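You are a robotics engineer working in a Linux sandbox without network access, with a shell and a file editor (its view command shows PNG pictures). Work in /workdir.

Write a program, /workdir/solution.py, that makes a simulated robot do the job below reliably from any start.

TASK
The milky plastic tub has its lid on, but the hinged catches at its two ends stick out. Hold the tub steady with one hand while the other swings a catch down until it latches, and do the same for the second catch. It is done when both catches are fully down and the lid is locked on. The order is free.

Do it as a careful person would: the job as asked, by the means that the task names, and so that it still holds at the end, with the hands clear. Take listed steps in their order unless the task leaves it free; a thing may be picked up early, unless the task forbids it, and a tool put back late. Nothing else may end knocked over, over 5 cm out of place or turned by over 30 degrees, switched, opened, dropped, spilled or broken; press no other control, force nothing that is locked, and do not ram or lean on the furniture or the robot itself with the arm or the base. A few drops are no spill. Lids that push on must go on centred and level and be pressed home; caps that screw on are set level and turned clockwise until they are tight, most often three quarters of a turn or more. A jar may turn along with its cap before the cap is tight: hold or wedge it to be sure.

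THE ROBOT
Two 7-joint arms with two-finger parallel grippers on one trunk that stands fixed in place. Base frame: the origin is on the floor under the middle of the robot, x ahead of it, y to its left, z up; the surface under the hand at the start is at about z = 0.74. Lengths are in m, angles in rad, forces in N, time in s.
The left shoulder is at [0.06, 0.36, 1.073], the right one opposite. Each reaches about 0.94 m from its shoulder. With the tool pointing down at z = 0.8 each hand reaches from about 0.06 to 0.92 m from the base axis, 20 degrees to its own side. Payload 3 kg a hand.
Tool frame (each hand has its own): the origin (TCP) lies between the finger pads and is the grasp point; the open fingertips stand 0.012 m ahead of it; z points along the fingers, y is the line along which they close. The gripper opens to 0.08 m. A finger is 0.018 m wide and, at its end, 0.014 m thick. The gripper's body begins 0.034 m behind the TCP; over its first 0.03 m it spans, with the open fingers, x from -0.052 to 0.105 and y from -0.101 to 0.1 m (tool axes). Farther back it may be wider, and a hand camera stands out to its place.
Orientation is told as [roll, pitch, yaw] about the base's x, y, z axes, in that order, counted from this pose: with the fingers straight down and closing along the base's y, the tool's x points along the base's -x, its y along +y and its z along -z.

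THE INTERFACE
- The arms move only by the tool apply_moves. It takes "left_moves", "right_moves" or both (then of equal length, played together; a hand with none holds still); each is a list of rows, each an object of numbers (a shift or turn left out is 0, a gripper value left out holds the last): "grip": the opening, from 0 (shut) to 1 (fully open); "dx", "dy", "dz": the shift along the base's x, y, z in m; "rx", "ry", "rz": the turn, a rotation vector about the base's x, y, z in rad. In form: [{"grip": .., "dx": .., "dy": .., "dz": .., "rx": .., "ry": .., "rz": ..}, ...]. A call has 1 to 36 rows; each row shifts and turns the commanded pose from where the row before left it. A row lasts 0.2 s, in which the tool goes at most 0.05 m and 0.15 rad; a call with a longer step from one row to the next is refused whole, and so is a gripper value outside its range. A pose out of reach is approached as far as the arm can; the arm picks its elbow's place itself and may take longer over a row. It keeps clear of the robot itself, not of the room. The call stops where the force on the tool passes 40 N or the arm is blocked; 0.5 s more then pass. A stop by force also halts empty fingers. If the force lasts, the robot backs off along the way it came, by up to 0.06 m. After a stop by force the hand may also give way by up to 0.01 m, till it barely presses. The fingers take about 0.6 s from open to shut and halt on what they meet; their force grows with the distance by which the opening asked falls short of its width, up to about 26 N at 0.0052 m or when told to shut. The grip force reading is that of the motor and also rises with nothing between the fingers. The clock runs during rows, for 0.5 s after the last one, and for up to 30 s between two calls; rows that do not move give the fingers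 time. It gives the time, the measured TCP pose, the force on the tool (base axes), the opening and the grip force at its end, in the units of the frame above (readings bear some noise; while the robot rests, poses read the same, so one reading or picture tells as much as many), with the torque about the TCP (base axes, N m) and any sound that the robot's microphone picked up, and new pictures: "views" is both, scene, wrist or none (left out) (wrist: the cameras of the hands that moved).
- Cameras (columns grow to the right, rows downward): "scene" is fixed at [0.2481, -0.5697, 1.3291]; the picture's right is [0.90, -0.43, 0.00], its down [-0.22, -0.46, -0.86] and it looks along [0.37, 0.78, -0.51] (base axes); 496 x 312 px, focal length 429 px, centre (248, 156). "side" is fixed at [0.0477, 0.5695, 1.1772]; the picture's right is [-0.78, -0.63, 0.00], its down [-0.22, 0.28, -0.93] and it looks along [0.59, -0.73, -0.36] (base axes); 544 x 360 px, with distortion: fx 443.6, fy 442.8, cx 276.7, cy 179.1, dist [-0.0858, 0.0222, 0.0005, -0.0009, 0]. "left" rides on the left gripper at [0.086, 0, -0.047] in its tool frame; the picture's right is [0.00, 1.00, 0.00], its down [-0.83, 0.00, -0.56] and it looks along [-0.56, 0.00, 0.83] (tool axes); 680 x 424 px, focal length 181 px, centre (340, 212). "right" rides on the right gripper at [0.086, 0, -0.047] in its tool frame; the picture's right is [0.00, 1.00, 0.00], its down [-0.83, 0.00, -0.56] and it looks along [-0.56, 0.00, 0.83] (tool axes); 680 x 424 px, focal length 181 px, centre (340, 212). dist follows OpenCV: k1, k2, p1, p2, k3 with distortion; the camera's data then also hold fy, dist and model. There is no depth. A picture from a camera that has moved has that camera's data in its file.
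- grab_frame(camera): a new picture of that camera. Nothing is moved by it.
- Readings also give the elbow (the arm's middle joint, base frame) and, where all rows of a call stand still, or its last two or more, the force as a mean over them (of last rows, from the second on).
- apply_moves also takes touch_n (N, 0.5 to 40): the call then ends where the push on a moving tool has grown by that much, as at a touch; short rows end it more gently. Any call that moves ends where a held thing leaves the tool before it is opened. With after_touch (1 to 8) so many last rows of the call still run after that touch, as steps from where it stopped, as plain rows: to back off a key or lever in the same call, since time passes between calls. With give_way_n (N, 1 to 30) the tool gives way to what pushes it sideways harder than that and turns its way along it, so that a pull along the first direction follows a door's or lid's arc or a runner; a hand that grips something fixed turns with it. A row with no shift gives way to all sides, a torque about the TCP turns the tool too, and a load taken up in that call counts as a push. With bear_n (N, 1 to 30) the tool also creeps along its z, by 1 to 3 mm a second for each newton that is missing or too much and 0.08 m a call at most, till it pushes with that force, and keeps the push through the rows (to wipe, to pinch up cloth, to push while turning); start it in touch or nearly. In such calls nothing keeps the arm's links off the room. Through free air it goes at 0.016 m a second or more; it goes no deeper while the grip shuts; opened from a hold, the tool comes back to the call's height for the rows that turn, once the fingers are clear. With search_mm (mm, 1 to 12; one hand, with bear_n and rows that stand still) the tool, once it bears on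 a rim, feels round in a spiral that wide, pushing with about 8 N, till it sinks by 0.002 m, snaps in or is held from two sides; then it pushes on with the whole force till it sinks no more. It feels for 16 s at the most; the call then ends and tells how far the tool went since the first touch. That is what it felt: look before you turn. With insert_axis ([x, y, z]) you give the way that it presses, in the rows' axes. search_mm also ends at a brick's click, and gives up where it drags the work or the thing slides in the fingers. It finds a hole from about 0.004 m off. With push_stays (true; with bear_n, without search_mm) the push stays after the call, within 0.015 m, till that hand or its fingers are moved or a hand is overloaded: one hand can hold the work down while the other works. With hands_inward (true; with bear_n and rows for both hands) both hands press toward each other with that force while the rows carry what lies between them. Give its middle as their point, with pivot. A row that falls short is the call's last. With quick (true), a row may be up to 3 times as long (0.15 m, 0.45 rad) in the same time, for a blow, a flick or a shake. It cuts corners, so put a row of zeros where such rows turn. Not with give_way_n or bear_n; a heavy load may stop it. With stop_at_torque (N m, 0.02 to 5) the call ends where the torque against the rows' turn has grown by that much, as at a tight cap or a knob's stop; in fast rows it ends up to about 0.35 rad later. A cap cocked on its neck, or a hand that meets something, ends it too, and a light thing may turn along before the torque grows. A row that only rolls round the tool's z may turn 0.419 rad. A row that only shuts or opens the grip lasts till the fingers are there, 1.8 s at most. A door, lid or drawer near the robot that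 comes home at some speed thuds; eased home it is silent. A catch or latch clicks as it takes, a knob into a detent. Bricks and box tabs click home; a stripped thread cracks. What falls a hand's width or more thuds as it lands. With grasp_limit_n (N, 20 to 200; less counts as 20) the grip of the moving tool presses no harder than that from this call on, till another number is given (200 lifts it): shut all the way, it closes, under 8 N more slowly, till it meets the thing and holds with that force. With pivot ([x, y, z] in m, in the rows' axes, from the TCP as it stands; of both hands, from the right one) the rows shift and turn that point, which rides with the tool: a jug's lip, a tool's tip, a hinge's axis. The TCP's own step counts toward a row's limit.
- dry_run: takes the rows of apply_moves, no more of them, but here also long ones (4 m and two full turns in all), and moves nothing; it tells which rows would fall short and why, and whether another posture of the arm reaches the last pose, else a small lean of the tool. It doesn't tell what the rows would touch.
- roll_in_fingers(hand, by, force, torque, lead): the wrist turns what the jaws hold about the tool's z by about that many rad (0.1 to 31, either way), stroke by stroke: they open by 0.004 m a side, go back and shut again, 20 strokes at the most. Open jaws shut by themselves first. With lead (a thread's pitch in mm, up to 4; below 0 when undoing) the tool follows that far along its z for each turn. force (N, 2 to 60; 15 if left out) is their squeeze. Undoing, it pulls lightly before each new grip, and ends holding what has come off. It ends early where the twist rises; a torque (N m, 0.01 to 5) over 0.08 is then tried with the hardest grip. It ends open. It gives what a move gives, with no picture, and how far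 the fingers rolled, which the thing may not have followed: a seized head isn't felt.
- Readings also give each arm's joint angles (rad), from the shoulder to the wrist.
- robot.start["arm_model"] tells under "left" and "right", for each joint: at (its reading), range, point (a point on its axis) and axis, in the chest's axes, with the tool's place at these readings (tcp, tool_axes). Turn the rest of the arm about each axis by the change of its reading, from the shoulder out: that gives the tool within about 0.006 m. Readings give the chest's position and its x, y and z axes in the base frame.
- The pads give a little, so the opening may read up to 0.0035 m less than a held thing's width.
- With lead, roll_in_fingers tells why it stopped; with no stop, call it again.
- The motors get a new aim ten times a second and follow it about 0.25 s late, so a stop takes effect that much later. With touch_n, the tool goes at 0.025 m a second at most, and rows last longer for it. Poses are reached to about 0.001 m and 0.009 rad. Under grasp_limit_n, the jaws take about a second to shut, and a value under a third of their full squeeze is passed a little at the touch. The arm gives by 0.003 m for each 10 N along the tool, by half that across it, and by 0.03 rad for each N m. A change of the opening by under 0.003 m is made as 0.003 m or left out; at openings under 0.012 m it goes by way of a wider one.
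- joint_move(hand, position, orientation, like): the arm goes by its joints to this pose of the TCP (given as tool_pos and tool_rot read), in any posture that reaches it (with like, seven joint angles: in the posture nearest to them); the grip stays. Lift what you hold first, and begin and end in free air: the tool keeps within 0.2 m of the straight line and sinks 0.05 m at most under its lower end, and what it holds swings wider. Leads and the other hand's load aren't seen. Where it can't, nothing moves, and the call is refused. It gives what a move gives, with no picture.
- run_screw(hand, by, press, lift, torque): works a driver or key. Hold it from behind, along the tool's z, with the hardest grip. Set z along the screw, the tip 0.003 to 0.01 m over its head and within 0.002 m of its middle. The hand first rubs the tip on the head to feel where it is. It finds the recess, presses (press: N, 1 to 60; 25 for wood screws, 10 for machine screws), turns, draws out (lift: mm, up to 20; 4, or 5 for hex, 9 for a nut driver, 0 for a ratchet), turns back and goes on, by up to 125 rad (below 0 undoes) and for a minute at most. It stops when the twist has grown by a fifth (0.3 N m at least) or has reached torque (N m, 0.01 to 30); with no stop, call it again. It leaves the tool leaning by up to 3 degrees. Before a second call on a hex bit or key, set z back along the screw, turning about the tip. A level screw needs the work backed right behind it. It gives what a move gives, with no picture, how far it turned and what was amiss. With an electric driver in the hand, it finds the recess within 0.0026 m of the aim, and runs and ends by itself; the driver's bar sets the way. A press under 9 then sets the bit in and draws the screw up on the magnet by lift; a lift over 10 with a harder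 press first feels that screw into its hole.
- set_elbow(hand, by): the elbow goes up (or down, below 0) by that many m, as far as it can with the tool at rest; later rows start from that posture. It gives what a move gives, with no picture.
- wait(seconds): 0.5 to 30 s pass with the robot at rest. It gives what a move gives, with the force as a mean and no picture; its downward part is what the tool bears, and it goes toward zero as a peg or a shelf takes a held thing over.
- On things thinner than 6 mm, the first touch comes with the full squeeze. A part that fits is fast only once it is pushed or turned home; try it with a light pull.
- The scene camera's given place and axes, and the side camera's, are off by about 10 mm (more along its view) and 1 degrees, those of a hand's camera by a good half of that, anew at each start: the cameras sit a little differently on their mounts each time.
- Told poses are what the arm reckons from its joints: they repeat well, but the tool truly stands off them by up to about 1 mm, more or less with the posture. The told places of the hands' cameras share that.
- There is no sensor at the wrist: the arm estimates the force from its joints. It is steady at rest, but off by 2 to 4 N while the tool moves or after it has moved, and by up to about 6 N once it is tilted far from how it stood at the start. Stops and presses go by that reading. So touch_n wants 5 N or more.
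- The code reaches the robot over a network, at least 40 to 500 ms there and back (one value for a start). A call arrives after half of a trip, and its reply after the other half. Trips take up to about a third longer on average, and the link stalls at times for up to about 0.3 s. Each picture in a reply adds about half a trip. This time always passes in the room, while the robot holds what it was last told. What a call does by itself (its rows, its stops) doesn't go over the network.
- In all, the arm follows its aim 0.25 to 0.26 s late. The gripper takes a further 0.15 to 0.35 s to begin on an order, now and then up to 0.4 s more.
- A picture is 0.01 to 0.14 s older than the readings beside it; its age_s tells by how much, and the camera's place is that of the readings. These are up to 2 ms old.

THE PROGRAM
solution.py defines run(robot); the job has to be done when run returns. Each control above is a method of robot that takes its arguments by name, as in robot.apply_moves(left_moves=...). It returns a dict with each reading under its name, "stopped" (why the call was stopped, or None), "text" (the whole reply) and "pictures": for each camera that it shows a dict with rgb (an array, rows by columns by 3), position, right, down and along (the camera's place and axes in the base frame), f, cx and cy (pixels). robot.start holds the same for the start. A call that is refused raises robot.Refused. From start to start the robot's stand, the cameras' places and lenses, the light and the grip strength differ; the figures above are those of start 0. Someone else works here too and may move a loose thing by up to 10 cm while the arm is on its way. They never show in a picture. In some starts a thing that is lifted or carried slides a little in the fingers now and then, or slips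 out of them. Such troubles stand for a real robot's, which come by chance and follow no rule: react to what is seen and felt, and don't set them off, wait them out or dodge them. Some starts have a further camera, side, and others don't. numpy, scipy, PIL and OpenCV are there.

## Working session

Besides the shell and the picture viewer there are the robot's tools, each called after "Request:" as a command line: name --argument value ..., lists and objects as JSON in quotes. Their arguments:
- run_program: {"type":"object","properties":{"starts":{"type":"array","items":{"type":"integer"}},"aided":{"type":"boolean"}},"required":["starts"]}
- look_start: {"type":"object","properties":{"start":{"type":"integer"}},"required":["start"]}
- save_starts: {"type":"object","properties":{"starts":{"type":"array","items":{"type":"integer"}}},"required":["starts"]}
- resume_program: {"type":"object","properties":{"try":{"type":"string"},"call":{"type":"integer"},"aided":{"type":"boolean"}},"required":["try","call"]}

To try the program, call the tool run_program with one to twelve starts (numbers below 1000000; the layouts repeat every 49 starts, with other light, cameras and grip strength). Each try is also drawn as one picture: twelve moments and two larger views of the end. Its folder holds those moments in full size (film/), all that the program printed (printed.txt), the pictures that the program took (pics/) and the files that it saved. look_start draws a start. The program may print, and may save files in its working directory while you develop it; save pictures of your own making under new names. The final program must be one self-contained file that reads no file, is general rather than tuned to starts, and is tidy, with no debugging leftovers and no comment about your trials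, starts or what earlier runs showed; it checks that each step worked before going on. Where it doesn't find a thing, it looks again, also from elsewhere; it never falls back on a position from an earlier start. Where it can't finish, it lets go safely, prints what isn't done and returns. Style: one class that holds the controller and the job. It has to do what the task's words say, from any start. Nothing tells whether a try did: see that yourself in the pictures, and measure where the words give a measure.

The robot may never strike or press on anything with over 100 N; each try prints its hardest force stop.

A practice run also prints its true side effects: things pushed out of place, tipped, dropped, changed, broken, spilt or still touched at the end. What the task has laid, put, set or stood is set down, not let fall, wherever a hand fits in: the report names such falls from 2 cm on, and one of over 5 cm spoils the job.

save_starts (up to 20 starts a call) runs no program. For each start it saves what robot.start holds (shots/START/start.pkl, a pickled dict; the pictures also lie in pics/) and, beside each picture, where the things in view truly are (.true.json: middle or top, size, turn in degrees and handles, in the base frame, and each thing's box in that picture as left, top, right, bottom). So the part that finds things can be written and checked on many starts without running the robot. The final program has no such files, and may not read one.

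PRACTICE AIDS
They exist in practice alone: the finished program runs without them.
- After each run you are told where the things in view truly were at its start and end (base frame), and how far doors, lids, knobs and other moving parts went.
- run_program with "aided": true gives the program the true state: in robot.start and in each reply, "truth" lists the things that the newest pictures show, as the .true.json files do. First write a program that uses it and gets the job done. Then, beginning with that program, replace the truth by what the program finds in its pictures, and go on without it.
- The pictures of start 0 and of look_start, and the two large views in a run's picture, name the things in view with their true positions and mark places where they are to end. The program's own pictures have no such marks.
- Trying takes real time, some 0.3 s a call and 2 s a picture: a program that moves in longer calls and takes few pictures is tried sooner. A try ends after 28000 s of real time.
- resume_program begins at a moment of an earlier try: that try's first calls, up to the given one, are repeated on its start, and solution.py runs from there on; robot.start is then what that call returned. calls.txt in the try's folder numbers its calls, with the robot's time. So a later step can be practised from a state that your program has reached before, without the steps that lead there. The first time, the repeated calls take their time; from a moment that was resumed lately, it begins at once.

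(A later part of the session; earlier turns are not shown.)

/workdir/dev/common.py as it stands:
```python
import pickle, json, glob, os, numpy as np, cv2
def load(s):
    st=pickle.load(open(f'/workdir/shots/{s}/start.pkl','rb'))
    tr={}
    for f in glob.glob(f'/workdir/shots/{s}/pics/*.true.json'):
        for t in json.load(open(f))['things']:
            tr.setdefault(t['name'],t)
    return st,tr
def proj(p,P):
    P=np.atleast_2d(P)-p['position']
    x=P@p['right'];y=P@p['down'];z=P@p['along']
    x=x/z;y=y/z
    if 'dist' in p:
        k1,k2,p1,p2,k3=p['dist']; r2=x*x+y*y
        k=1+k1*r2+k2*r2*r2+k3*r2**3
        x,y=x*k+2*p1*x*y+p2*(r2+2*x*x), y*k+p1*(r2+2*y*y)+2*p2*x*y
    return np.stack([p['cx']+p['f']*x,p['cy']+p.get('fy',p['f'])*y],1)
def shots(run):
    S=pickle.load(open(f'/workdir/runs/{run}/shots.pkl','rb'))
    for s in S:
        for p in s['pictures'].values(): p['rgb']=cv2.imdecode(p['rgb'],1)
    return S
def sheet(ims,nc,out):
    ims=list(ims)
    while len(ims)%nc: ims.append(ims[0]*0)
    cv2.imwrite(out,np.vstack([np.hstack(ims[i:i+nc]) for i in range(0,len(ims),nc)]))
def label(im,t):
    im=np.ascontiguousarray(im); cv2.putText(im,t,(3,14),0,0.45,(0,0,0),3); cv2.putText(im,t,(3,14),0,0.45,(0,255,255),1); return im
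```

View /workdir/v/g.png

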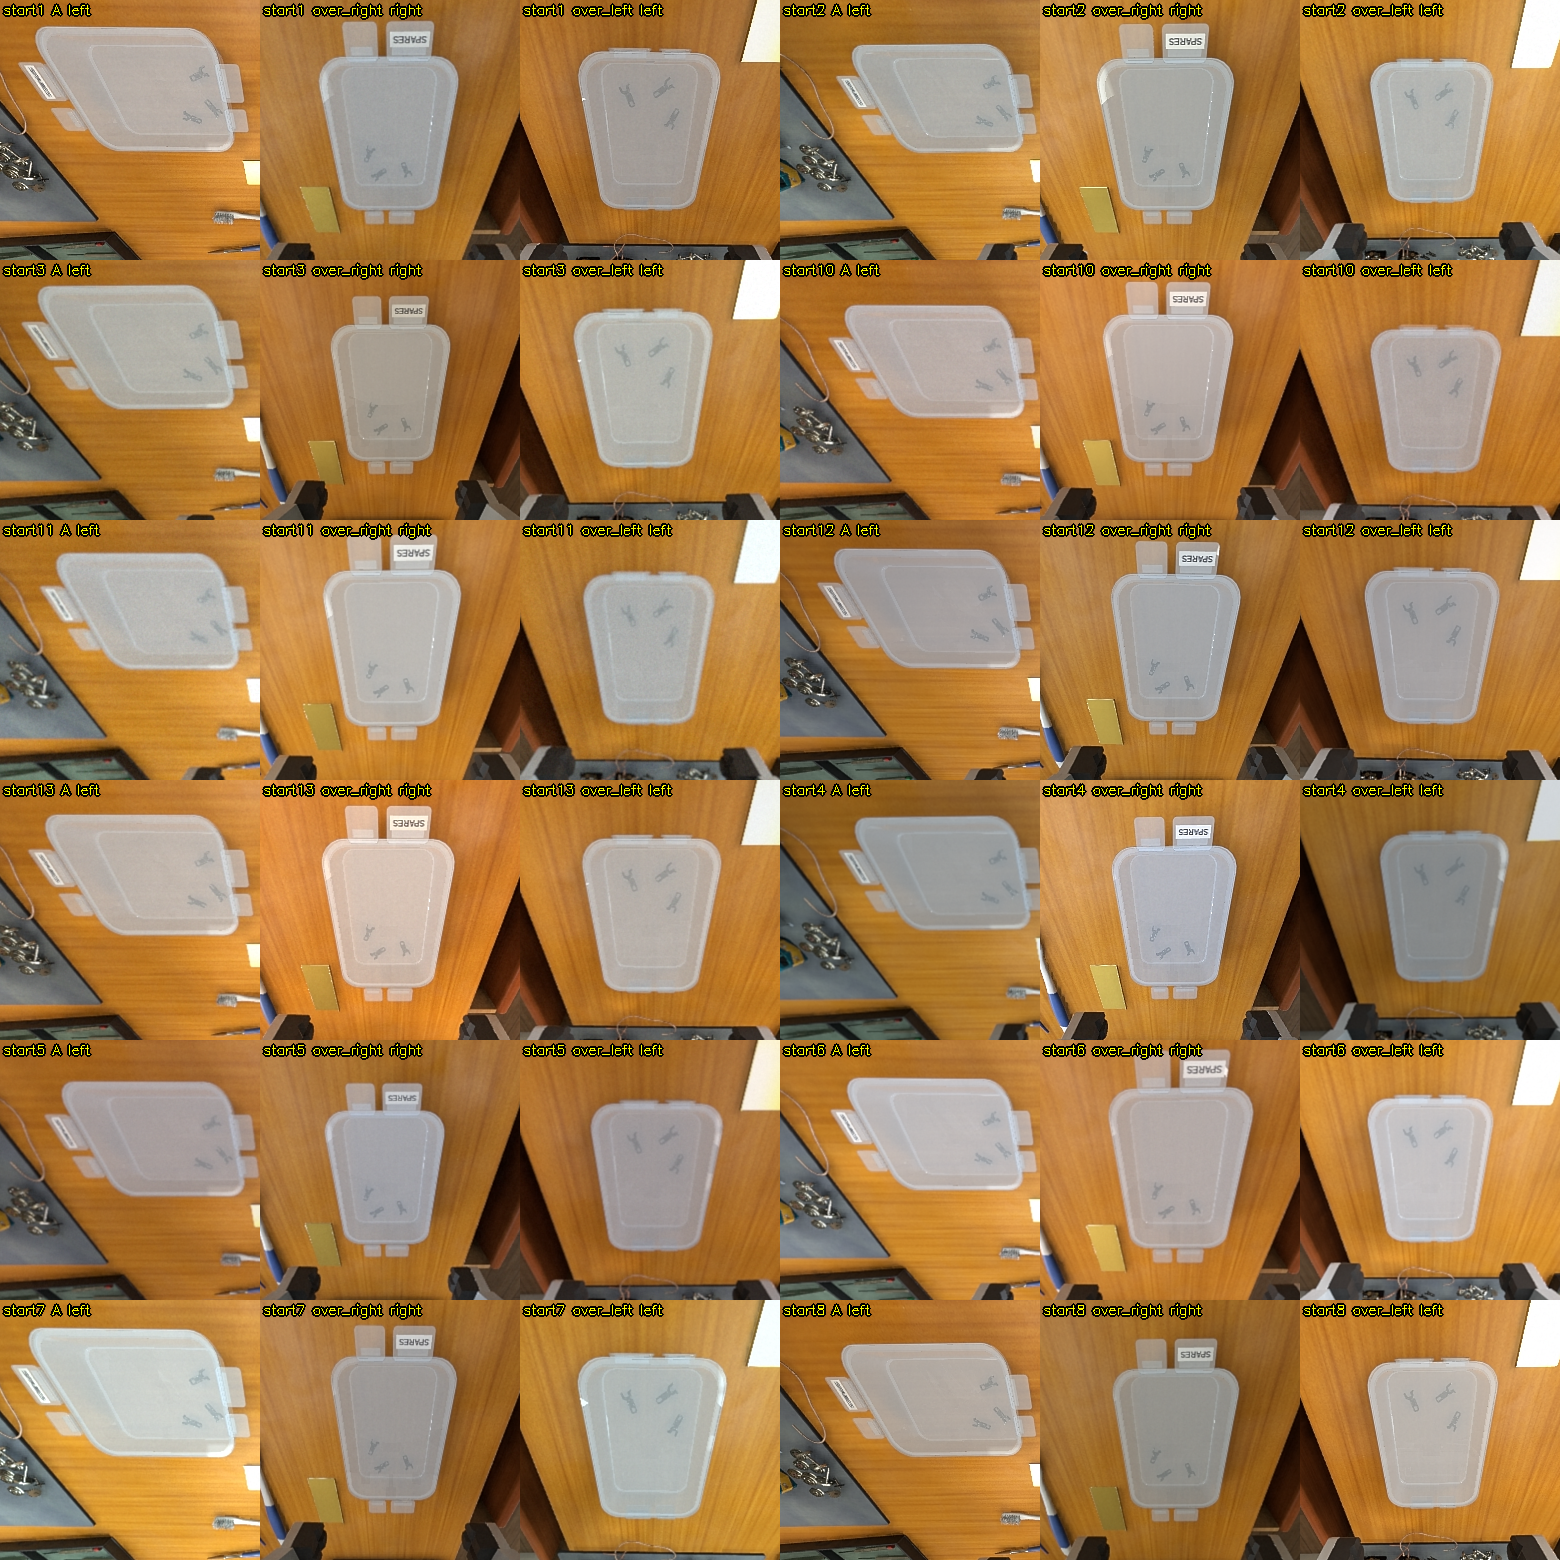

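```bash
cd /workdir; cat > dev/vis.py <<'E'
import cv2
import numpy as np
from scipy.optimize import least_squares
from scipy.spatial.transform import Rotation

HANDS = ("left", "right")

class Vis:
    LID = (0.0455, 0.0655, 0.016, -0.001)      # half width, half length, corner radius, height
    FOOT = (0.036, 0.058, 0.010, -0.031)
    CATCH_HALF_WIDTH = 0.028
    CATCH_TIP = 0.082
    MOUNT_SPREAD = np.array([0.005, 0.005, 0.007, 0.01, 0.01, 0.01])

    def __init__(self):
        self.mount = {h: np.zeros(6) for h in HANDS}
        self.lid_z = 0.772

    @staticmethod
    def outline(half_width, half_length, radius, height):
        turn = np.radians(np.arange(7.5, 90, 15))
        arc = np.c_[np.cos(turn), np.sin(turn)]
        core = np.array([half_width - radius, half_length - radius])
        side = (np.arange(10) + 0.5) / 10 * core[1]
        end = (np.arange(6) + 0.5)[::-1] / 6 * core[0]
        points = np.r_[np.c_[np.full(10, half_width), side], core + radius * arc, np.c_[end, np.full(6, half_length)]]
        normals = np.r_[np.tile([1, 0], (10, 1)), arc, np.tile([0, 1], (6, 1))]
        flips = ((1, 1), (-1, 1), (-1, -1), (1, -1))
        points, normals = (np.vstack([(q * f)[::f[0] * f[1]] for f in flips]) for q in (points, normals))
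        return np.c_[points, np.full(len(points), height)], np.c_[normals, np.zeros(len(points))]

    @staticmethod
    def place(tub, points):
        c, s = np.cos(tub[3]), np.sin(tub[3])
        return np.asarray(points) @ np.array([[c, s, 0], [-s, c, 0], [0, 0, 1]]) + tub[:3]

    @staticmethod
    def project(picture, mount, points):
        axes = np.array([picture["right"], picture["down"], picture["along"]])
        local = ((points - picture["position"]) @ axes.T - mount[:3]) @ cv2.Rodrigues(mount[3:])[0]
        return picture["f"] * local[..., :2] / np.maximum(local[..., 2:], 1e-3) + [picture["cx"], picture["cy"]]

    @staticmethod
    def milkiness(picture):
        rgb = picture["rgb"].astype(np.float32)
        return 2 * rgb.min(2) - rgb.max(2)

    @staticmethod
    def sample(image, pixels, fill=np.nan):
        pixels = np.clip(pixels, -1e4, 1e4).astype(np.float32)
        return cv2.remap(image, pixels[..., 0], pixels[..., 1], cv2.INTER_LINEAR, borderValue=float(fill))

    def candidates(self, hand, picture, count=4):
        cell = 0.003
        span = np.arange(-0.5, 0.5, cell)
        x, y = np.meshgrid(picture["position"][0] + span, picture["position"][1] + span)
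        milk = self.milkiness(picture)
        pixels = self.project(picture, self.mount[hand], np.dstack([x, y, np.full_like(x, self.lid_z)]))
        plan = self.sample(milk, pixels, np.percentile(milk, 15))
        lid = self.outline(*self.LID)[0]
        half = 32
        best = np.full(np.array(plan.shape) - 2 * half, -1.0)
        best_yaw = np.zeros_like(best)
        for yaw in np.radians(np.arange(-90, 90, 7.5)):
            inner, outer = np.zeros((2, 2 * half + 1, 2 * half + 1), np.uint8)
            ring = self.place(np.array([0, 0, 0, yaw]), lid)[:, :2] / cell + half
            cv2.fillConvexPoly(inner, np.round(ring).astype(np.int32), 1)
            outer = cv2.dilate(inner, cv2.getStructuringElement(cv2.MORPH_ELLIPSE, (15, 15))) - inner
            score = cv2.matchTemplate(plan, (inner / inner.sum() - outer / outer.sum()).astype(np.float32), cv2.TM_CCORR)
            best_yaw[score > best] = yaw
            best = np.maximum(best, score)
        found = []
        for _ in range(count):
            row, col = np.unravel_index(best.argmax(), best.shape)
            found.append((np.array([x[row + half, col + half], y[row + half, col + half], self.lid_z, best_yaw[row, col]]), best[row, col]))
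            cv2.circle(best, (int(col), int(row)), 15, -1.0, -1)
        return found

    def silhouette(self, picture, mount, tub):
        (lid, lid_out), (foot, foot_out) = self.outline(*self.LID), self.outline(*self.FOOT)
        def seen(points):
            return self.project(picture, mount, self.place(tub, points)).astype(np.float32)
        def clear_of(shape, points):
            hull = cv2.convexHull(seen(shape))
            return np.array([cv2.pointPolygonTest(hull, (float(u), float(v)), False) < 0 for u, v in seen(points)])
        rim = lid * [0.93, 0.98, 1]
        points, normals = np.r_[lid, foot], np.r_[lid_out, foot_out]
        beside = points + 0.0015 * normals
        keep = clear_of(np.r_[rim, foot], beside) & clear_of(lid, beside)
        keep[len(lid):] &= clear_of(lid * 1.04, foot)
        for end in (1, -1):
            catch = [[a * self.CATCH_HALF_WIDTH, end * along, h] for a in (1, -1) for along, h in ((0.06, 0.004), (self.CATCH_TIP, 0.004), (0.068, -0.018))]
            keep &= clear_of(np.array(catch), beside)
        return points[keep], normals[keep]

    def edges(self, picture, milk, mount, tub, reach):
        points, normals = self.silhouette(picture, mount, tub)
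        def seen(p):
            return self.project(picture, mount, self.place(tub, p))
        at = seen(points)
        tangent = seen(points + 1e-4 * np.cross(normals, [0, 0, 1])) - at
        across = tangent[:, ::-1] * [1, -1] / np.linalg.norm(tangent, axis=1, keepdims=True)
        across *= np.sign(np.sum(across * (seen(points + 1e-4 * normals) - at), 1))[:, None]
        steps = np.arange(-reach - 2, reach + 2.01, 0.25)
        profile = self.sample(milk, at[:, None] + steps[:, None] * across[:, None])
        drop = np.nan_to_num(profile[:, :-12] - profile[:, 12:])
        steps = steps[6:-6]
        peak = (drop * (1 - 0.3 * (steps / reach) ** 2)).argmax(1)
        strength = drop[np.arange(len(at)), peak]
        weight = np.maximum(drop - 0.7 * strength[:, None], 0) * (abs(steps - steps[peak, None]) <= 2.5)
        offset = weight @ steps / np.maximum(weight.sum(1), 1e-6)
        good = strength > 40
        return dict(picture=picture, points=points[good], across=across[good], pixels=(at + offset[:, None] * across)[good], asked=len(points))

    def misfit(self, edges, mount, tub):
        at = self.project(edges["picture"], mount, self.place(tub, edges["points"]))
        return np.sum((at - edges["pixels"]) * edges["across"], 1)

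    def trace(self, hand, picture, guess):
        milk = cv2.GaussianBlur(self.milkiness(picture), (0, 0), 0.6)
        def unpack(q):
            return self.mount[hand] + q[:6] * self.MOUNT_SPREAD, guess + [0.02 * q[6], 0.02 * q[7], 0, 0.2 * q[8]]
        q = np.zeros(9)
        for reach in (14, 9, 5, 3, 3):
            edges = self.edges(picture, milk, *unpack(q), reach)
            if len(edges["points"]) < 20:
                return None
            def residual(q):
                off = self.misfit(edges, *unpack(q)) / (reach / 5)
                return np.r_[np.sign(off) * np.sqrt(np.log1p(off ** 2)), 0.7 * q]
            q = least_squares(residual, q, method="lm", max_nfev=200).x
        off = self.misfit(edges, *unpack(q))
        near = abs(off) < 1.0
        for key in ("points", "across", "pixels"):
            edges[key] = edges[key][near]
        edges.update(hand=hand, tub=unpack(q)[1], mount=unpack(q)[0], support=near.sum() / edges["asked"], strain=np.abs(q[:6]).max(), rms=np.sqrt(np.mean(off[near]**2)))
        return edges
E
cat > dev/t1.py <<'E'
import sys,time; sys.path.insert(0,'/workdir/dev')
from common import *
from vis import *
np.set_printoptions(precision=4,suppress=True,linewidth=200)
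runs=[r for r in sorted(os.listdir('runs')) if os.path.exists(f'runs/{r}/shots.pkl')]
out={}; ims=[]
for r in runs:
    S=shots(r); v=Vis(); line=''; out[r]=[]
    t0=time.time()
    for i,s in enumerate(S):
        t=[t for t in s['truth'] if t['name']=='milky spares tub'][0]
        for h in HANDS:
            if h not in s['pictures']: continue
            p=s['pictures'][h]
            c=v.candidates(h,p,1)
            e=v.trace(h,p,c[0][0])
            ok=e is not None and np.linalg.norm(e['tub'][:2]-t['centre'][:2])<0.025
            line+=f" {int(e['support']*100) if e else 0}{'' if ok else '!'}"
            if ok:
                e['i']=i; e['tag']=s['tag']; e['true']=np.array([*t['centre'][:2],0.772,0]); 
                if r==runs[1]:
                    im=cv2.resize(p['rgb'][:,:,::-1],None,fx=2,fy=2)
                    for u in e['pixels']: cv2.circle(im,tuple(np.round(u*2+0.5).astype(int)),2,(0,0,255),-1)
                    cc=e['pixels'].mean(0)*2
                    ims.append(label(cv2.getRectSubPix(im,(400,340),tuple(map(float,cc))),f"{i} {s['tag']} {h}"))
                e['picture']={k:x for k,x in p.items() if k!='rgb'}
                out[r].append(e)
    print(r[4:],line,round(time.time()-t0))
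sheet(ims[:16],4,'v/g.png')
pickle.dump(out,open('dev/edges.pkl','wb'))
E
python3 dev/t1.py
```

```text
start1  95 92 100 98 100 100 90 100 100 89 73 91 13 88 83 100 96 90 100 92 75 68 84 82 100 96 95 100 100 100 4
start2  100 76 100 100 100 100 93 100 100 91 24 95 18 84 83 100 96 93 100 89 71 73 85 87 100 96 96 100 100 100 4
start3  96 100 100 100 100 100 93 100 100 91 70 88 71 86 87 100 97 90 100 94 23 15! 85 86 100 97 96 100 100 100 4
start10  100 45! 100 100 98 100 89 100 100 90 73 94 69 85 88 100 96 90 100 90 70 24 82 81 100 96 95 100 98 100 4
start11  96 100 100 100 100 100 93 100 100 90 68 92 71 88 89 100 96 93 100 89 75 71 83 86 100 96 97 100 100 100 3
start12  97 98 100 98 100 100 90 100 100 91 70 96 70 88 87 100 96 93 100 91 29 26 85 86 100 96 96 100 100 100 4
start13  51 52 100 100 100 100 89 100 100 90 75 91 13 85 87 100 96 91 100 92 71 71 81 83 100 96 96 100 100 100 3
start4  96 96 100 98 100 100 94 100 100 91 64 93 70 84 85 100 97 94 100 91 26 20 84 86 100 97 97 100 100 100 4
start5  98 93 100 100 100 100 90 100 100 91 68 90 68 85 88 100 97 90 100 91 68 14 85 83 100 97 97 100 100 100 4
start6  95 63 100 100 100 100 94 100 100 91 20 96 16 83 84 100 96 94 100 89 78 32! 84 84 100 96 97 100 100 100 4
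start7  55 95 98 100 100 100 90 100 100 94 84 91 28 87 88 100 97 89 100 91 23 16 84 80 100 97 96 100 100 100 4
start8  76 94 100 100 100 98 89 100 100 88 68 95 71 87 87 100 96 91 100 91 68 60 85 85 100 96 96 100 100 98 4
start9  96 100 100 100 100 100 91 100 100 87 68 93 75 82 84 100 97 90 100 95 73 62 88 87 100 96 97 100 100 98 3
```

View /workdir/v/g.png

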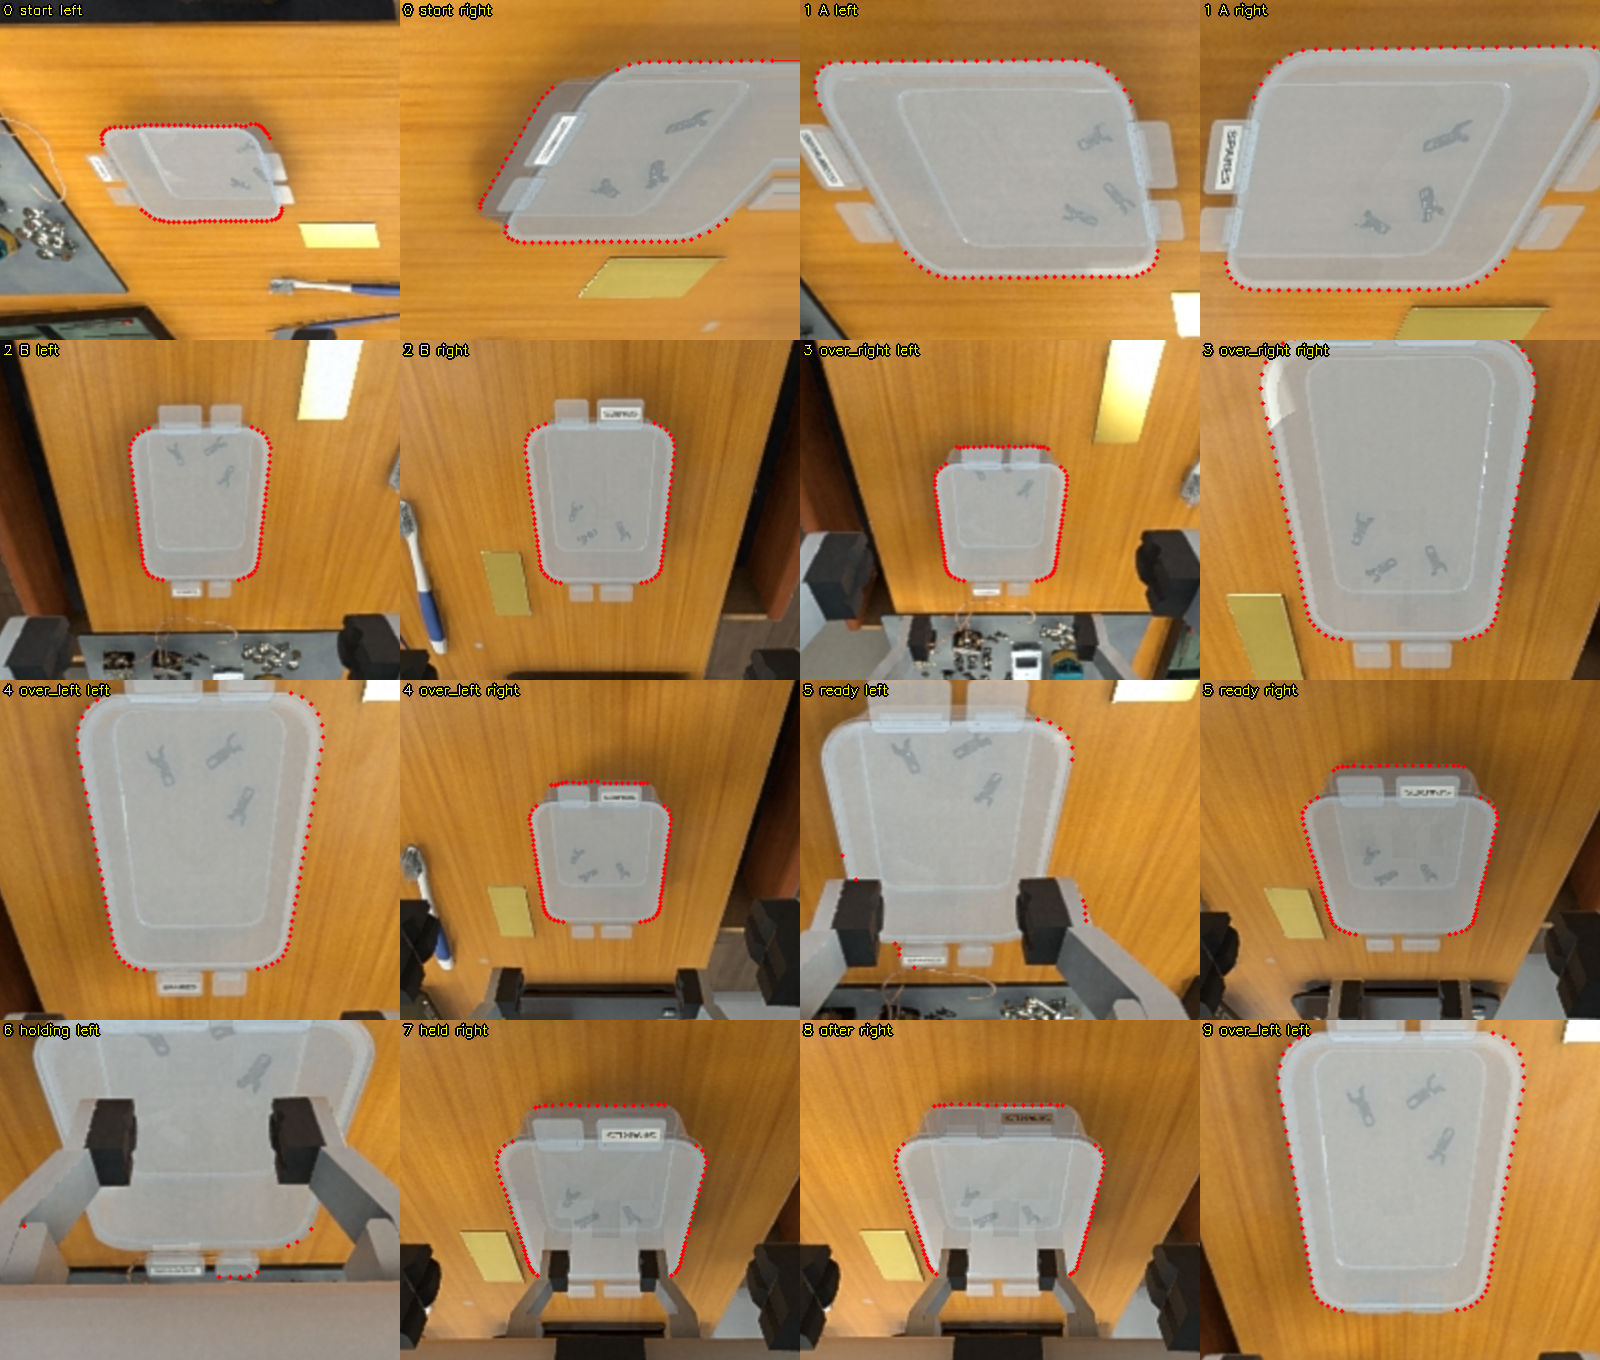

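```bash
cd /workdir; cat > dev/t2.py <<'E'
import sys,time; sys.path.insert(0,'/workdir/dev')
from common import *
from vis import *
np.set_printoptions(precision=4,suppress=True,linewidth=200)
D=pickle.load(open('dev/edges.pkl','rb')); v=Vis()
allp=np.r_[v.outline(*v.LID)[0],v.outline(*v.FOOT)[0]]
runs=list(D); E=[]
for k,r in enumerate(runs):
    for e in D[r]:
        if e['i']<=5 and e['support']>0.8:
            e['idx']=np.linalg.norm(e['points'][:,None]-allp[None],axis=2).argmin(1); e['k']=k; E.append(e)
def res(q,usef=False):
    P=np.r_[v.outline(*q[:4])[0],v.outline(*q[4:7],-0.032)[0]]
    out=[]
    for e in E:
        m=q[8+12*e['k']+6*HANDS.index(e['hand']):][:6]
        out.append(v.misfit({**e,'points':P[e['idx']]},m,e['true'])+q[7])
    return np.concatenate(out)
q0=np.r_[v.LID,v.FOOT[:3],0,np.zeros(12*len(runs))]
s=least_squares(res,q0,loss='soft_l1',f_scale=0.3,x_scale=0.01)
print(s.x[:8],np.sqrt(np.mean(s.fun**2)))
M=s.x[8:].reshape(-1,6); print(M*1000); print('std',M.std(0),'mean',M.mean(0))
i=0;T={}
for e in E:
    n=len(e['idx']); T.setdefault((e['tag'],e['hand']),[]).append(np.sqrt(np.mean(s.fun[i:i+n]**2))); i+=n
for k in T: print(k,np.round(T[k],2))
E
python3 dev/t2.py
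```

```text
[ 0.0454  0.0656  0.0176 -0.0044  0.0384  0.0582  0.012   0.3759] 0.3135015040619491
[[  1.4605  -4.3621  11.1946  -6.4222   5.7414  -6.1324]
 [ -0.1448  -3.4359   7.8093  -3.0605  -6.8715   0.0669]
 [ -1.845    1.1446  -7.2275  -3.3573   2.0483  10.249 ]
 [  4.3967  -2.2647   6.7854   4.8392  -5.1483   0.8336]
 [  3.5778  -0.6249   9.1961 -11.2876   0.4391   3.2746]
 [ -1.5121   2.2576 -13.5476   0.0981   3.3107   6.2341]
 [ -3.0971  -8.0418   1.2627  -3.0793  -2.2177  -6.1634]
 [  2.9456   2.0669  -1.8118  -4.6995  -0.3951  -1.5338]
 [  1.7818   2.3984   3.1203   4.6842  -1.891   -1.3692]
 [ -2.5943   1.4005   8.1535   4.8924   2.8741  13.0386]
 [ -0.1091   0.1566   3.8577 -10.29     0.9433 -10.7248]
 [ -5.6608   2.3008  -0.8359  -9.6843  10.9785  -3.2974]
 [ -1.0527  -5.0611   9.1122   1.8138   2.2598   1.606 ]
 [  0.9458   0.4996   2.2988   7.2582  10.5744  -7.6686]
 [ -8.7857   2.7585  -1.936   -2.0223  -2.7864   7.8432]
 [ -2.893    0.0343  -6.2302   4.8292   5.4339   6.3706]
 [ -4.81    -2.586    3.9061  11.3529   7.0116  -3.3   ]
 [  3.4276  -2.4682 -11.7768 -10.8916   2.5296  -1.4943]
 [ -0.3789   2.6938  -3.0525   0.3071   6.847   -6.8901]
 [ -5.7721  -1.6323  11.9325  -6.6324  -7.237    5.9331]
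 [ -1.6709  -9.9879  17.7883   2.3155   4.792   -7.5309]
 [ -4.6566   3.4885  -5.4102 -12.1658   6.5867  -3.6613]
 [ -1.741   -2.2129   1.2814   5.3013   1.5789  10.2431]
 [ -4.405   -2.8692  -4.3019  -0.2351  -2.4804  11.8254]
 [ -6.0596  -4.3881   0.1687 -11.1685  -3.8714  10.6864]
 [ -0.9479  -5.0697   1.1125   6.6465  12.024   -5.8829]]
std [0.0033 0.0034 0.0073 0.0067 0.0052 0.0069] mean [-0.0015 -0.0013  0.0016 -0.0016  0.002   0.0009]
('start', 'left') [0.29 0.36 0.15 0.12 0.2  0.2  0.18 0.25 0.21 0.27]
('start', 'right') [0.21 0.56 0.2  0.18 0.22 0.26 0.26 0.3  0.39]
('A', 'left') [0.47 0.2  0.26 0.19 0.2  0.18 0.29 0.2  0.37 0.35 0.48 0.25 0.69]
('A', 'right') [0.3  0.26 0.25 0.27 0.26 0.29 0.35 0.23 0.2  0.25 0.82 0.38 0.36]
('B', 'left') [0.25 0.2  0.27 0.23 0.15 0.12 0.22 0.31 0.17 0.13 0.16 0.18 0.35]
('B', 'right') [0.28 0.23 0.29 0.17 0.17 0.18 0.2  0.18 0.15 0.29 0.08 0.21 0.26]
('over_right', 'left') [0.28 0.24 0.26 0.21 0.16 0.2  0.25 0.34 0.19 0.19 0.27 0.39 0.32]
('over_right', 'right') [0.75 0.34 0.45 0.34 0.48 0.16 0.33 0.3  0.19 0.61 0.32 0.51 0.14]
('over_left', 'left') [0.29 0.41 0.5  0.32 0.31 0.17 0.42 0.39 0.58 0.51 0.22 0.19 0.75]
('over_left', 'right') [0.41 0.25 0.29 0.14 0.25 0.23 0.25 0.14 0.16 0.44 0.22 0.42 0.25]
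('ready', 'right') [0.18 0.33 0.32 0.33 0.26 0.23 0.22 0.33 0.19 0.35 0.47 0.26 0.33]
('ready', 'left') [0.33]
```

```bash
cd /workdir; cat > dev/t3.py <<'E'
import sys,time; sys.path.insert(0,'/workdir/dev')
from common import *
from vis import *
np.set_printoptions(precision=4,suppress=True,linewidth=200)
D=pickle.load(open('dev/edges.pkl','rb')); v=Vis()
allp=np.r_[v.outline(*v.LID)[0],v.outline(*v.FOOT)[0]]; alln=np.r_[v.outline(*v.LID)[1],v.outline(*v.FOOT)[1]]
runs=list(D); E=[]
for k,r in enumerate(runs):
    for e in D[r]:
        if e['i']<=5 and e['support']>0.8:
            e['idx']=np.linalg.norm(e['points'][:,None]-allp[None],axis=2).argmin(1); e['k']=k; E.append(e)
            e['low']=(np.sum((e['picture']['position']-v.place(e['true'],e['points']))*alln[e['idx']],1)>0)&(e['idx']<88)
def res(q):
    P=np.r_[v.outline(*q[:4])[0],v.outline(*q[4:8])[0]]
    out=[]
    for e in E:
        m=q[12+14*e['k']+7*HANDS.index(e['hand']):][:7]
        p=P[e['idx']].copy(); p[e['low'],2]=q[8]
        out.append(v.misfit({**e,'points':p},m[:6],e['true']+[q[9],q[10],0,0])+m[6]*100)
    return np.concatenate(out)
q0=np.r_[v.LID,v.FOOT,-0.005,0,0,0,np.zeros(14*len(runs))]
s=least_squares(res,q0,loss='soft_l1',f_scale=0.3,x_scale=0.01)
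print(s.x[:12],np.sqrt(np.mean(s.fun**2)))
M=s.x[12:].reshape(-1,7); print(M[:,6]*100); print('std',M.std(0),'mean',M.mean(0))
i=0;T={};I={}
for e in E:
    n=len(e['idx']); T.setdefault((e['tag'],e['hand']),[]).append(np.sqrt(np.mean(s.fun[i:i+n]**2)))
    for j,f in zip(e['idx'],s.fun[i:i+n]): I.setdefault(j,[]).append(f)
    i+=n
for k in T: print(k,np.round(T[k],2))
print({int(k):round(float(np.mean(I[k])),1) for k in sorted(I) if abs(np.mean(I[k]))>0.15})
E
python3 dev/t3.py; python3 - <<'E'
import sys; sys.path.insert(0,'/workdir/dev')
from common import *
a=cv2.imread('/workdir/runs/003_start0/pics/019_right.png')[240:330,270:410]
S=shots('006_start12')
b=S[12]['pictures']['right']['rgb'][170:260,230:370,::-1]
c=S[7]['pictures']['right']['rgb'][185:275,270:410,::-1]
d=S[8]['pictures']['right']['rgb'][185:275,270:410,::-1]
sheet([cv2.resize(np.ascontiguousarray(x),None,fx=5,fy=5,interpolation=cv2.INTER_CUBIC) for x in (a,b,c,d)],2,'/workdir/v/g.png')
E
```

```text
[ 0.0454  0.0654  0.0176 -0.0046  0.0381  0.056   0.0108 -0.0352 -0.0057  0.     -0.      0.0454] 0.2924687132366182
[0.0553 0.0953 0.4629 0.3566 0.2159 0.19   0.4278 0.3614 0.3091 0.1937 0.3241 0.25   0.4144 0.4233 0.585  0.3756 0.3718 0.293  0.404  0.1954 0.2976 0.5016 0.0673 0.2352 0.3054 0.4366]
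std [0.0033 0.0034 0.0074 0.0066 0.0051 0.0068 0.0013] mean [-0.0015 -0.0015  0.002  -0.0014  0.0021  0.0011  0.0031]
('start', 'left') [0.17 0.36 0.15 0.15 0.14 0.24 0.17 0.24 0.17 0.31]
('start', 'right') [0.29 0.58 0.24 0.22 0.22 0.26 0.16 0.27 0.35]
('A', 'left') [0.22 0.18 0.21 0.14 0.17 0.17 0.32 0.15 0.37 0.33 0.46 0.14 0.65]
('A', 'right') [0.21 0.23 0.21 0.24 0.25 0.31 0.26 0.2  0.18 0.33 0.66 0.4  0.27]
('B', 'left') [0.17 0.19 0.24 0.18 0.16 0.11 0.19 0.22 0.17 0.13 0.15 0.13 0.34]
('B', 'right') [0.2  0.21 0.24 0.16 0.13 0.14 0.2  0.17 0.11 0.25 0.12 0.19 0.25]
('over_right', 'left') [0.26 0.19 0.23 0.18 0.17 0.2  0.22 0.18 0.21 0.21 0.28 0.21 0.33]
('over_right', 'right') [0.7  0.45 0.41 0.43 0.42 0.16 0.48 0.31 0.15 0.53 0.46 0.45 0.22]
('over_left', 'left') [0.23 0.47 0.4  0.38 0.22 0.18 0.49 0.44 0.49 0.42 0.25 0.15 0.84]
('over_left', 'right') [0.27 0.24 0.24 0.14 0.2  0.17 0.21 0.15 0.17 0.35 0.29 0.35 0.31]
('ready', 'right') [0.17 0.26 0.31 0.28 0.26 0.25 0.18 0.26 0.19 0.37 0.39 0.28 0.17]
('ready', 'left') [0.27]
{100: -0.2, 102: 0.3, 103: 0.2, 108: -0.4, 109: -0.4, 120: 0.3, 121: 0.7, 122: 0.7, 123: 1.9, 140: 1.7, 141: 0.3, 142: 0.2, 143: 0.3, 144: -0.3, 145: -0.2, 149: 0.2, 151: 0.2, 154: -0.4, 155: -0.4, 160: 0.2, 161: 0.4, 163: -0.2, 164: -0.2}
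```

View /workdir/v/g.png

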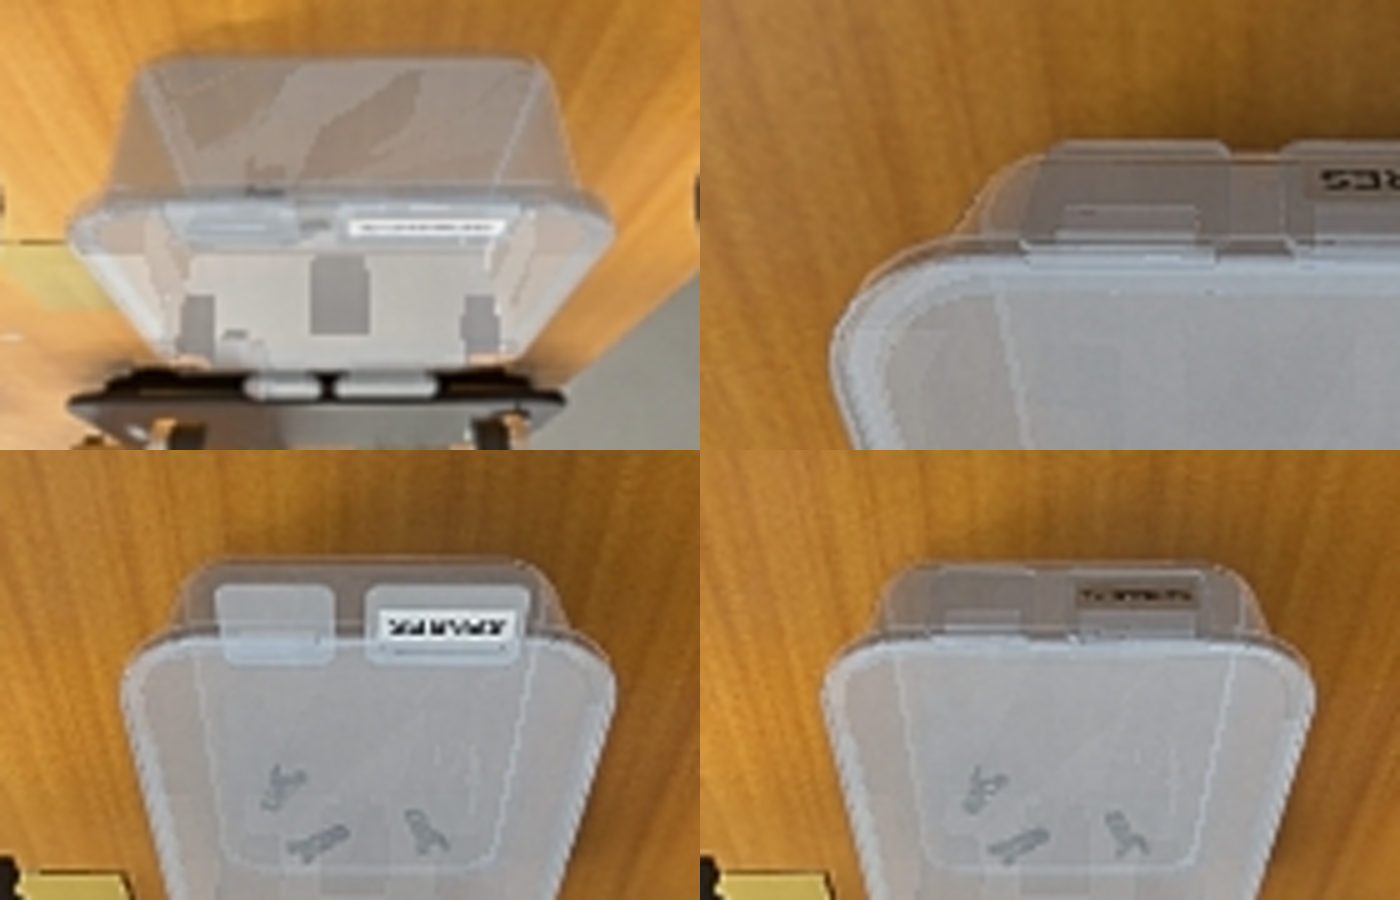

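```bash
cd /workdir; sed -i 's/LID = (0.0455, 0.0655, 0.016, -0.001)/LID = (0.0454, 0.0656, 0.0176, -0.0045)/; s/FOOT = (0.036, 0.058, 0.010, -0.031)/FOOT = (0.0384, 0.0582, 0.012, -0.032)/; s/MOUNT_SPREAD = .*/MOUNT_SPREAD = np.array([0.004, 0.004, 0.008, 0.008, 0.008, 0.008])/; s/offset = weight @ steps \/ np.maximum(weight.sum(1), 1e-6)/offset = weight @ steps \/ np.maximum(weight.sum(1), 1e-6) - 0.35/' dev/vis.py; python3 dev/t1.py >/dev/null; cat > dev/t4.py <<'E'
import sys,time; sys.path.insert(0,'/workdir/dev')
from common import *
from vis import *
np.set_printoptions(precision=1,suppress=True,linewidth=200)
D=pickle.load(open('dev/edges.pkl','rb')); v=Vis()
def solve(E,link,sig=2.0,zs=0.01):
    st=sorted({e['i'] for e in E}); 
    k={i:(0 if link else n) for n,i in enumerate(st)}
    base={k[e['i']]:e['tub'] for e in E}
    def un(q): return {h:q[6*j:6*j+6]*v.MOUNT_SPREAD for j,h in enumerate(HANDS)},{n:np.array([base[n][0]+q[13+3*n]*.01,base[n][1]+q[14+3*n]*.01,0.772+q[12]*zs,base[n][3]+q[15+3*n]*.1]) for n in base}
    def res(q):
        m,t=un(q)
        return np.concatenate([q[:13]]+[v.misfit(e,m[e['hand']],t[k[e['i']]])/sig for e in E])
    s=least_squares(res,np.zeros(13+3*len(base)),method='lm')
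    m,t=un(s.x); return t[k[st[-1]]],2*s.cost
for name,idx in (('0,1,3,4',(0,1,3,4)),('1,3,4',(1,3,4)),('0,3,4',(0,3,4)),('3,4',(3,4)),('1,2,3,4',(1,2,3,4)),('1,3,4,7',(1,3,4,7)),('1,3,4,5,7',(1,3,4,5,7))):
  for link in (1,0):
   for sig in (1.0,2.0):
    errs=[];cs=[]
    for r in D:
        E=[e for e in D[r] if e['i'] in idx and e['support']>0.8]
        t,c=solve(E,link,sig); errs.append((t-E[-1]['true'])*[1e3,1e3,1e3,57.3]); cs.append(c)
    errs=np.array(errs); print(name,'link',link,sig,'mean',errs.mean(0),'std',errs.std(0),'max',abs(errs).max(0),'cost',round(max(cs)))
E
python3 dev/t4.py
```

```text
0,1,3,4 link 1 1.0 mean [-0.1 -0.   2.1 -0. ] std [0.7 0.2 2.5 0.1] max [1.  0.5 6.3 0.1] cost 88
0,1,3,4 link 1 2.0 mean [-0.1 -0.   2.  -0. ] std [0.7 0.2 2.7 0.1] max [1.1 0.6 7.3 0.1] cost 30
0,1,3,4 link 0 1.0 mean [-0.  -0.2  2.1 -0.1] std [0.5 0.8 2.8 0.2] max [1.  1.5 7.6 0.6] cost 44
0,1,3,4 link 0 2.0 mean [-0.  -0.2  2.  -0.1] std [0.5 0.8 2.8 0.3] max [1.  1.6 7.6 0.6] cost 16
1,3,4 link 1 1.0 mean [-0.  -0.   2.2 -0. ] std [0.7 0.2 2.7 0.1] max [1.  0.5 7.4 0.2] cost 71
1,3,4 link 1 2.0 mean [-0. -0.  2. -0.] std [0.7 0.2 2.8 0.1] max [1.1 0.5 7.7 0.2] cost 29
1,3,4 link 0 1.0 mean [-0.  -0.2  2.  -0.1] std [0.6 0.8 2.8 0.3] max [1.1 1.5 7.5 0.6] cost 26
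1,3,4 link 0 2.0 mean [ 0.  -0.2  1.9 -0.1] std [0.6 0.9 2.8 0.3] max [1.  1.6 7.4 0.6] cost 15
0,3,4 link 1 1.0 mean [-0.1 -0.1  2.3  0. ] std [1.  0.7 2.6 0.1] max [1.8 2.3 7.9 0.2] cost 45
0,3,4 link 1 2.0 mean [-0.2 -0.2  2.1  0. ] std [1.1 0.7 2.8 0.1] max [2.1 2.1 7.7 0.2] cost 19
0,3,4 link 0 1.0 mean [-0.1 -1.   2.1 -0.1] std [1.5 2.3 2.8 0.3] max [3.4 5.8 7.7 0.6] cost 35
0,3,4 link 0 2.0 mean [-0.1 -1.   1.9 -0.1] std [1.6 2.3 2.8 0.3] max [3.5 6.  7.5 0.6] cost 14
3,4 link 1 1.0 mean [ 0.5 -0.6  2.3  0. ] std [2.4 2.4 2.7 0.1] max [4.3 5.8 7.6 0.1] cost 24
3,4 link 1 2.0 mean [ 0.4 -0.5  2.1  0. ] std [2.5 2.4 2.7 0.1] max [4.1 5.9 7.5 0.2] cost 16
3,4 link 0 1.0 mean [ 0.6 -0.8  2.  -0.1] std [2.5 2.3 2.8 0.3] max [4.6 5.8 7.6 0.6] cost 19
3,4 link 0 2.0 mean [ 0.6 -0.7  1.9 -0.1] std [2.6 2.4 2.8 0.3] max [4.4 6.  7.3 0.6] cost 12
1,2,3,4 link 1 1.0 mean [-0.   0.   2.5 -0. ] std [0.7 0.2 2.9 0.1] max [1.1 0.4 8.9 0.2] cost 75
1,2,3,4 link 1 2.0 mean [-0.  -0.   2.2 -0. ] std [0.7 0.2 2.9 0.1] max [1.1 0.5 8.2 0.2] cost 30
1,2,3,4 link 0 1.0 mean [-0.  -0.2  2.1 -0.1] std [0.6 0.8 2.8 0.3] max [1.1 1.4 7.6 0.6] cost 27
1,2,3,4 link 0 2.0 mean [ 0.  -0.2  1.9 -0.1] std [0.6 0.9 2.9 0.3] max [1.  1.6 7.5 0.6] cost 16
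1,3,4,7 link 1 1.0 mean [-0.6  0.5 -4.9  0. ] std [0.9 0.6 1.5 0.1] max [2.1 1.2 7.6 0.2] cost 95
1,3,4,7 link 1 2.0 mean [-0.5  0.4 -1.6  0. ] std [1.  0.5 1.7 0.1] max [2.1 1.2 4.8 0.2] cost 36
1,3,4,7 link 0 1.0 mean [-0.2 -1.   2.1 -0.1] std [0.5 1.  2.8 0.3] max [1.2 3.  7.4 0.6] cost 29
1,3,4,7 link 0 2.0 mean [-0.2 -1.   1.9 -0.1] std [0.6 1.  2.8 0.3] max [1.2 2.9 7.4 0.7] cost 16
1,3,4,5,7 link 1 1.0 mean [-0.5  0.4 -4.1  0. ] std [1.  0.6 1.2 0.1] max [2.1 1.2 6.7 0.2] cost 135
1,3,4,5,7 link 1 2.0 mean [-0.5  0.4 -1.6  0. ] std [1.  0.5 1.4 0.1] max [2.1 1.2 4.  0.2] cost 46
1,3,4,5,7 link 0 1.0 mean [-0.2 -0.9  1.6 -0.1] std [0.5 0.9 2.7 0.3] max [1.2 2.2 7.4 0.7] cost 58
1,3,4,5,7 link 0 2.0 mean [-0.2 -0.9  1.7 -0.1] std [0.6 0.9 2.7 0.3] max [1.3 2.2 7.4 0.7] cost 24
```

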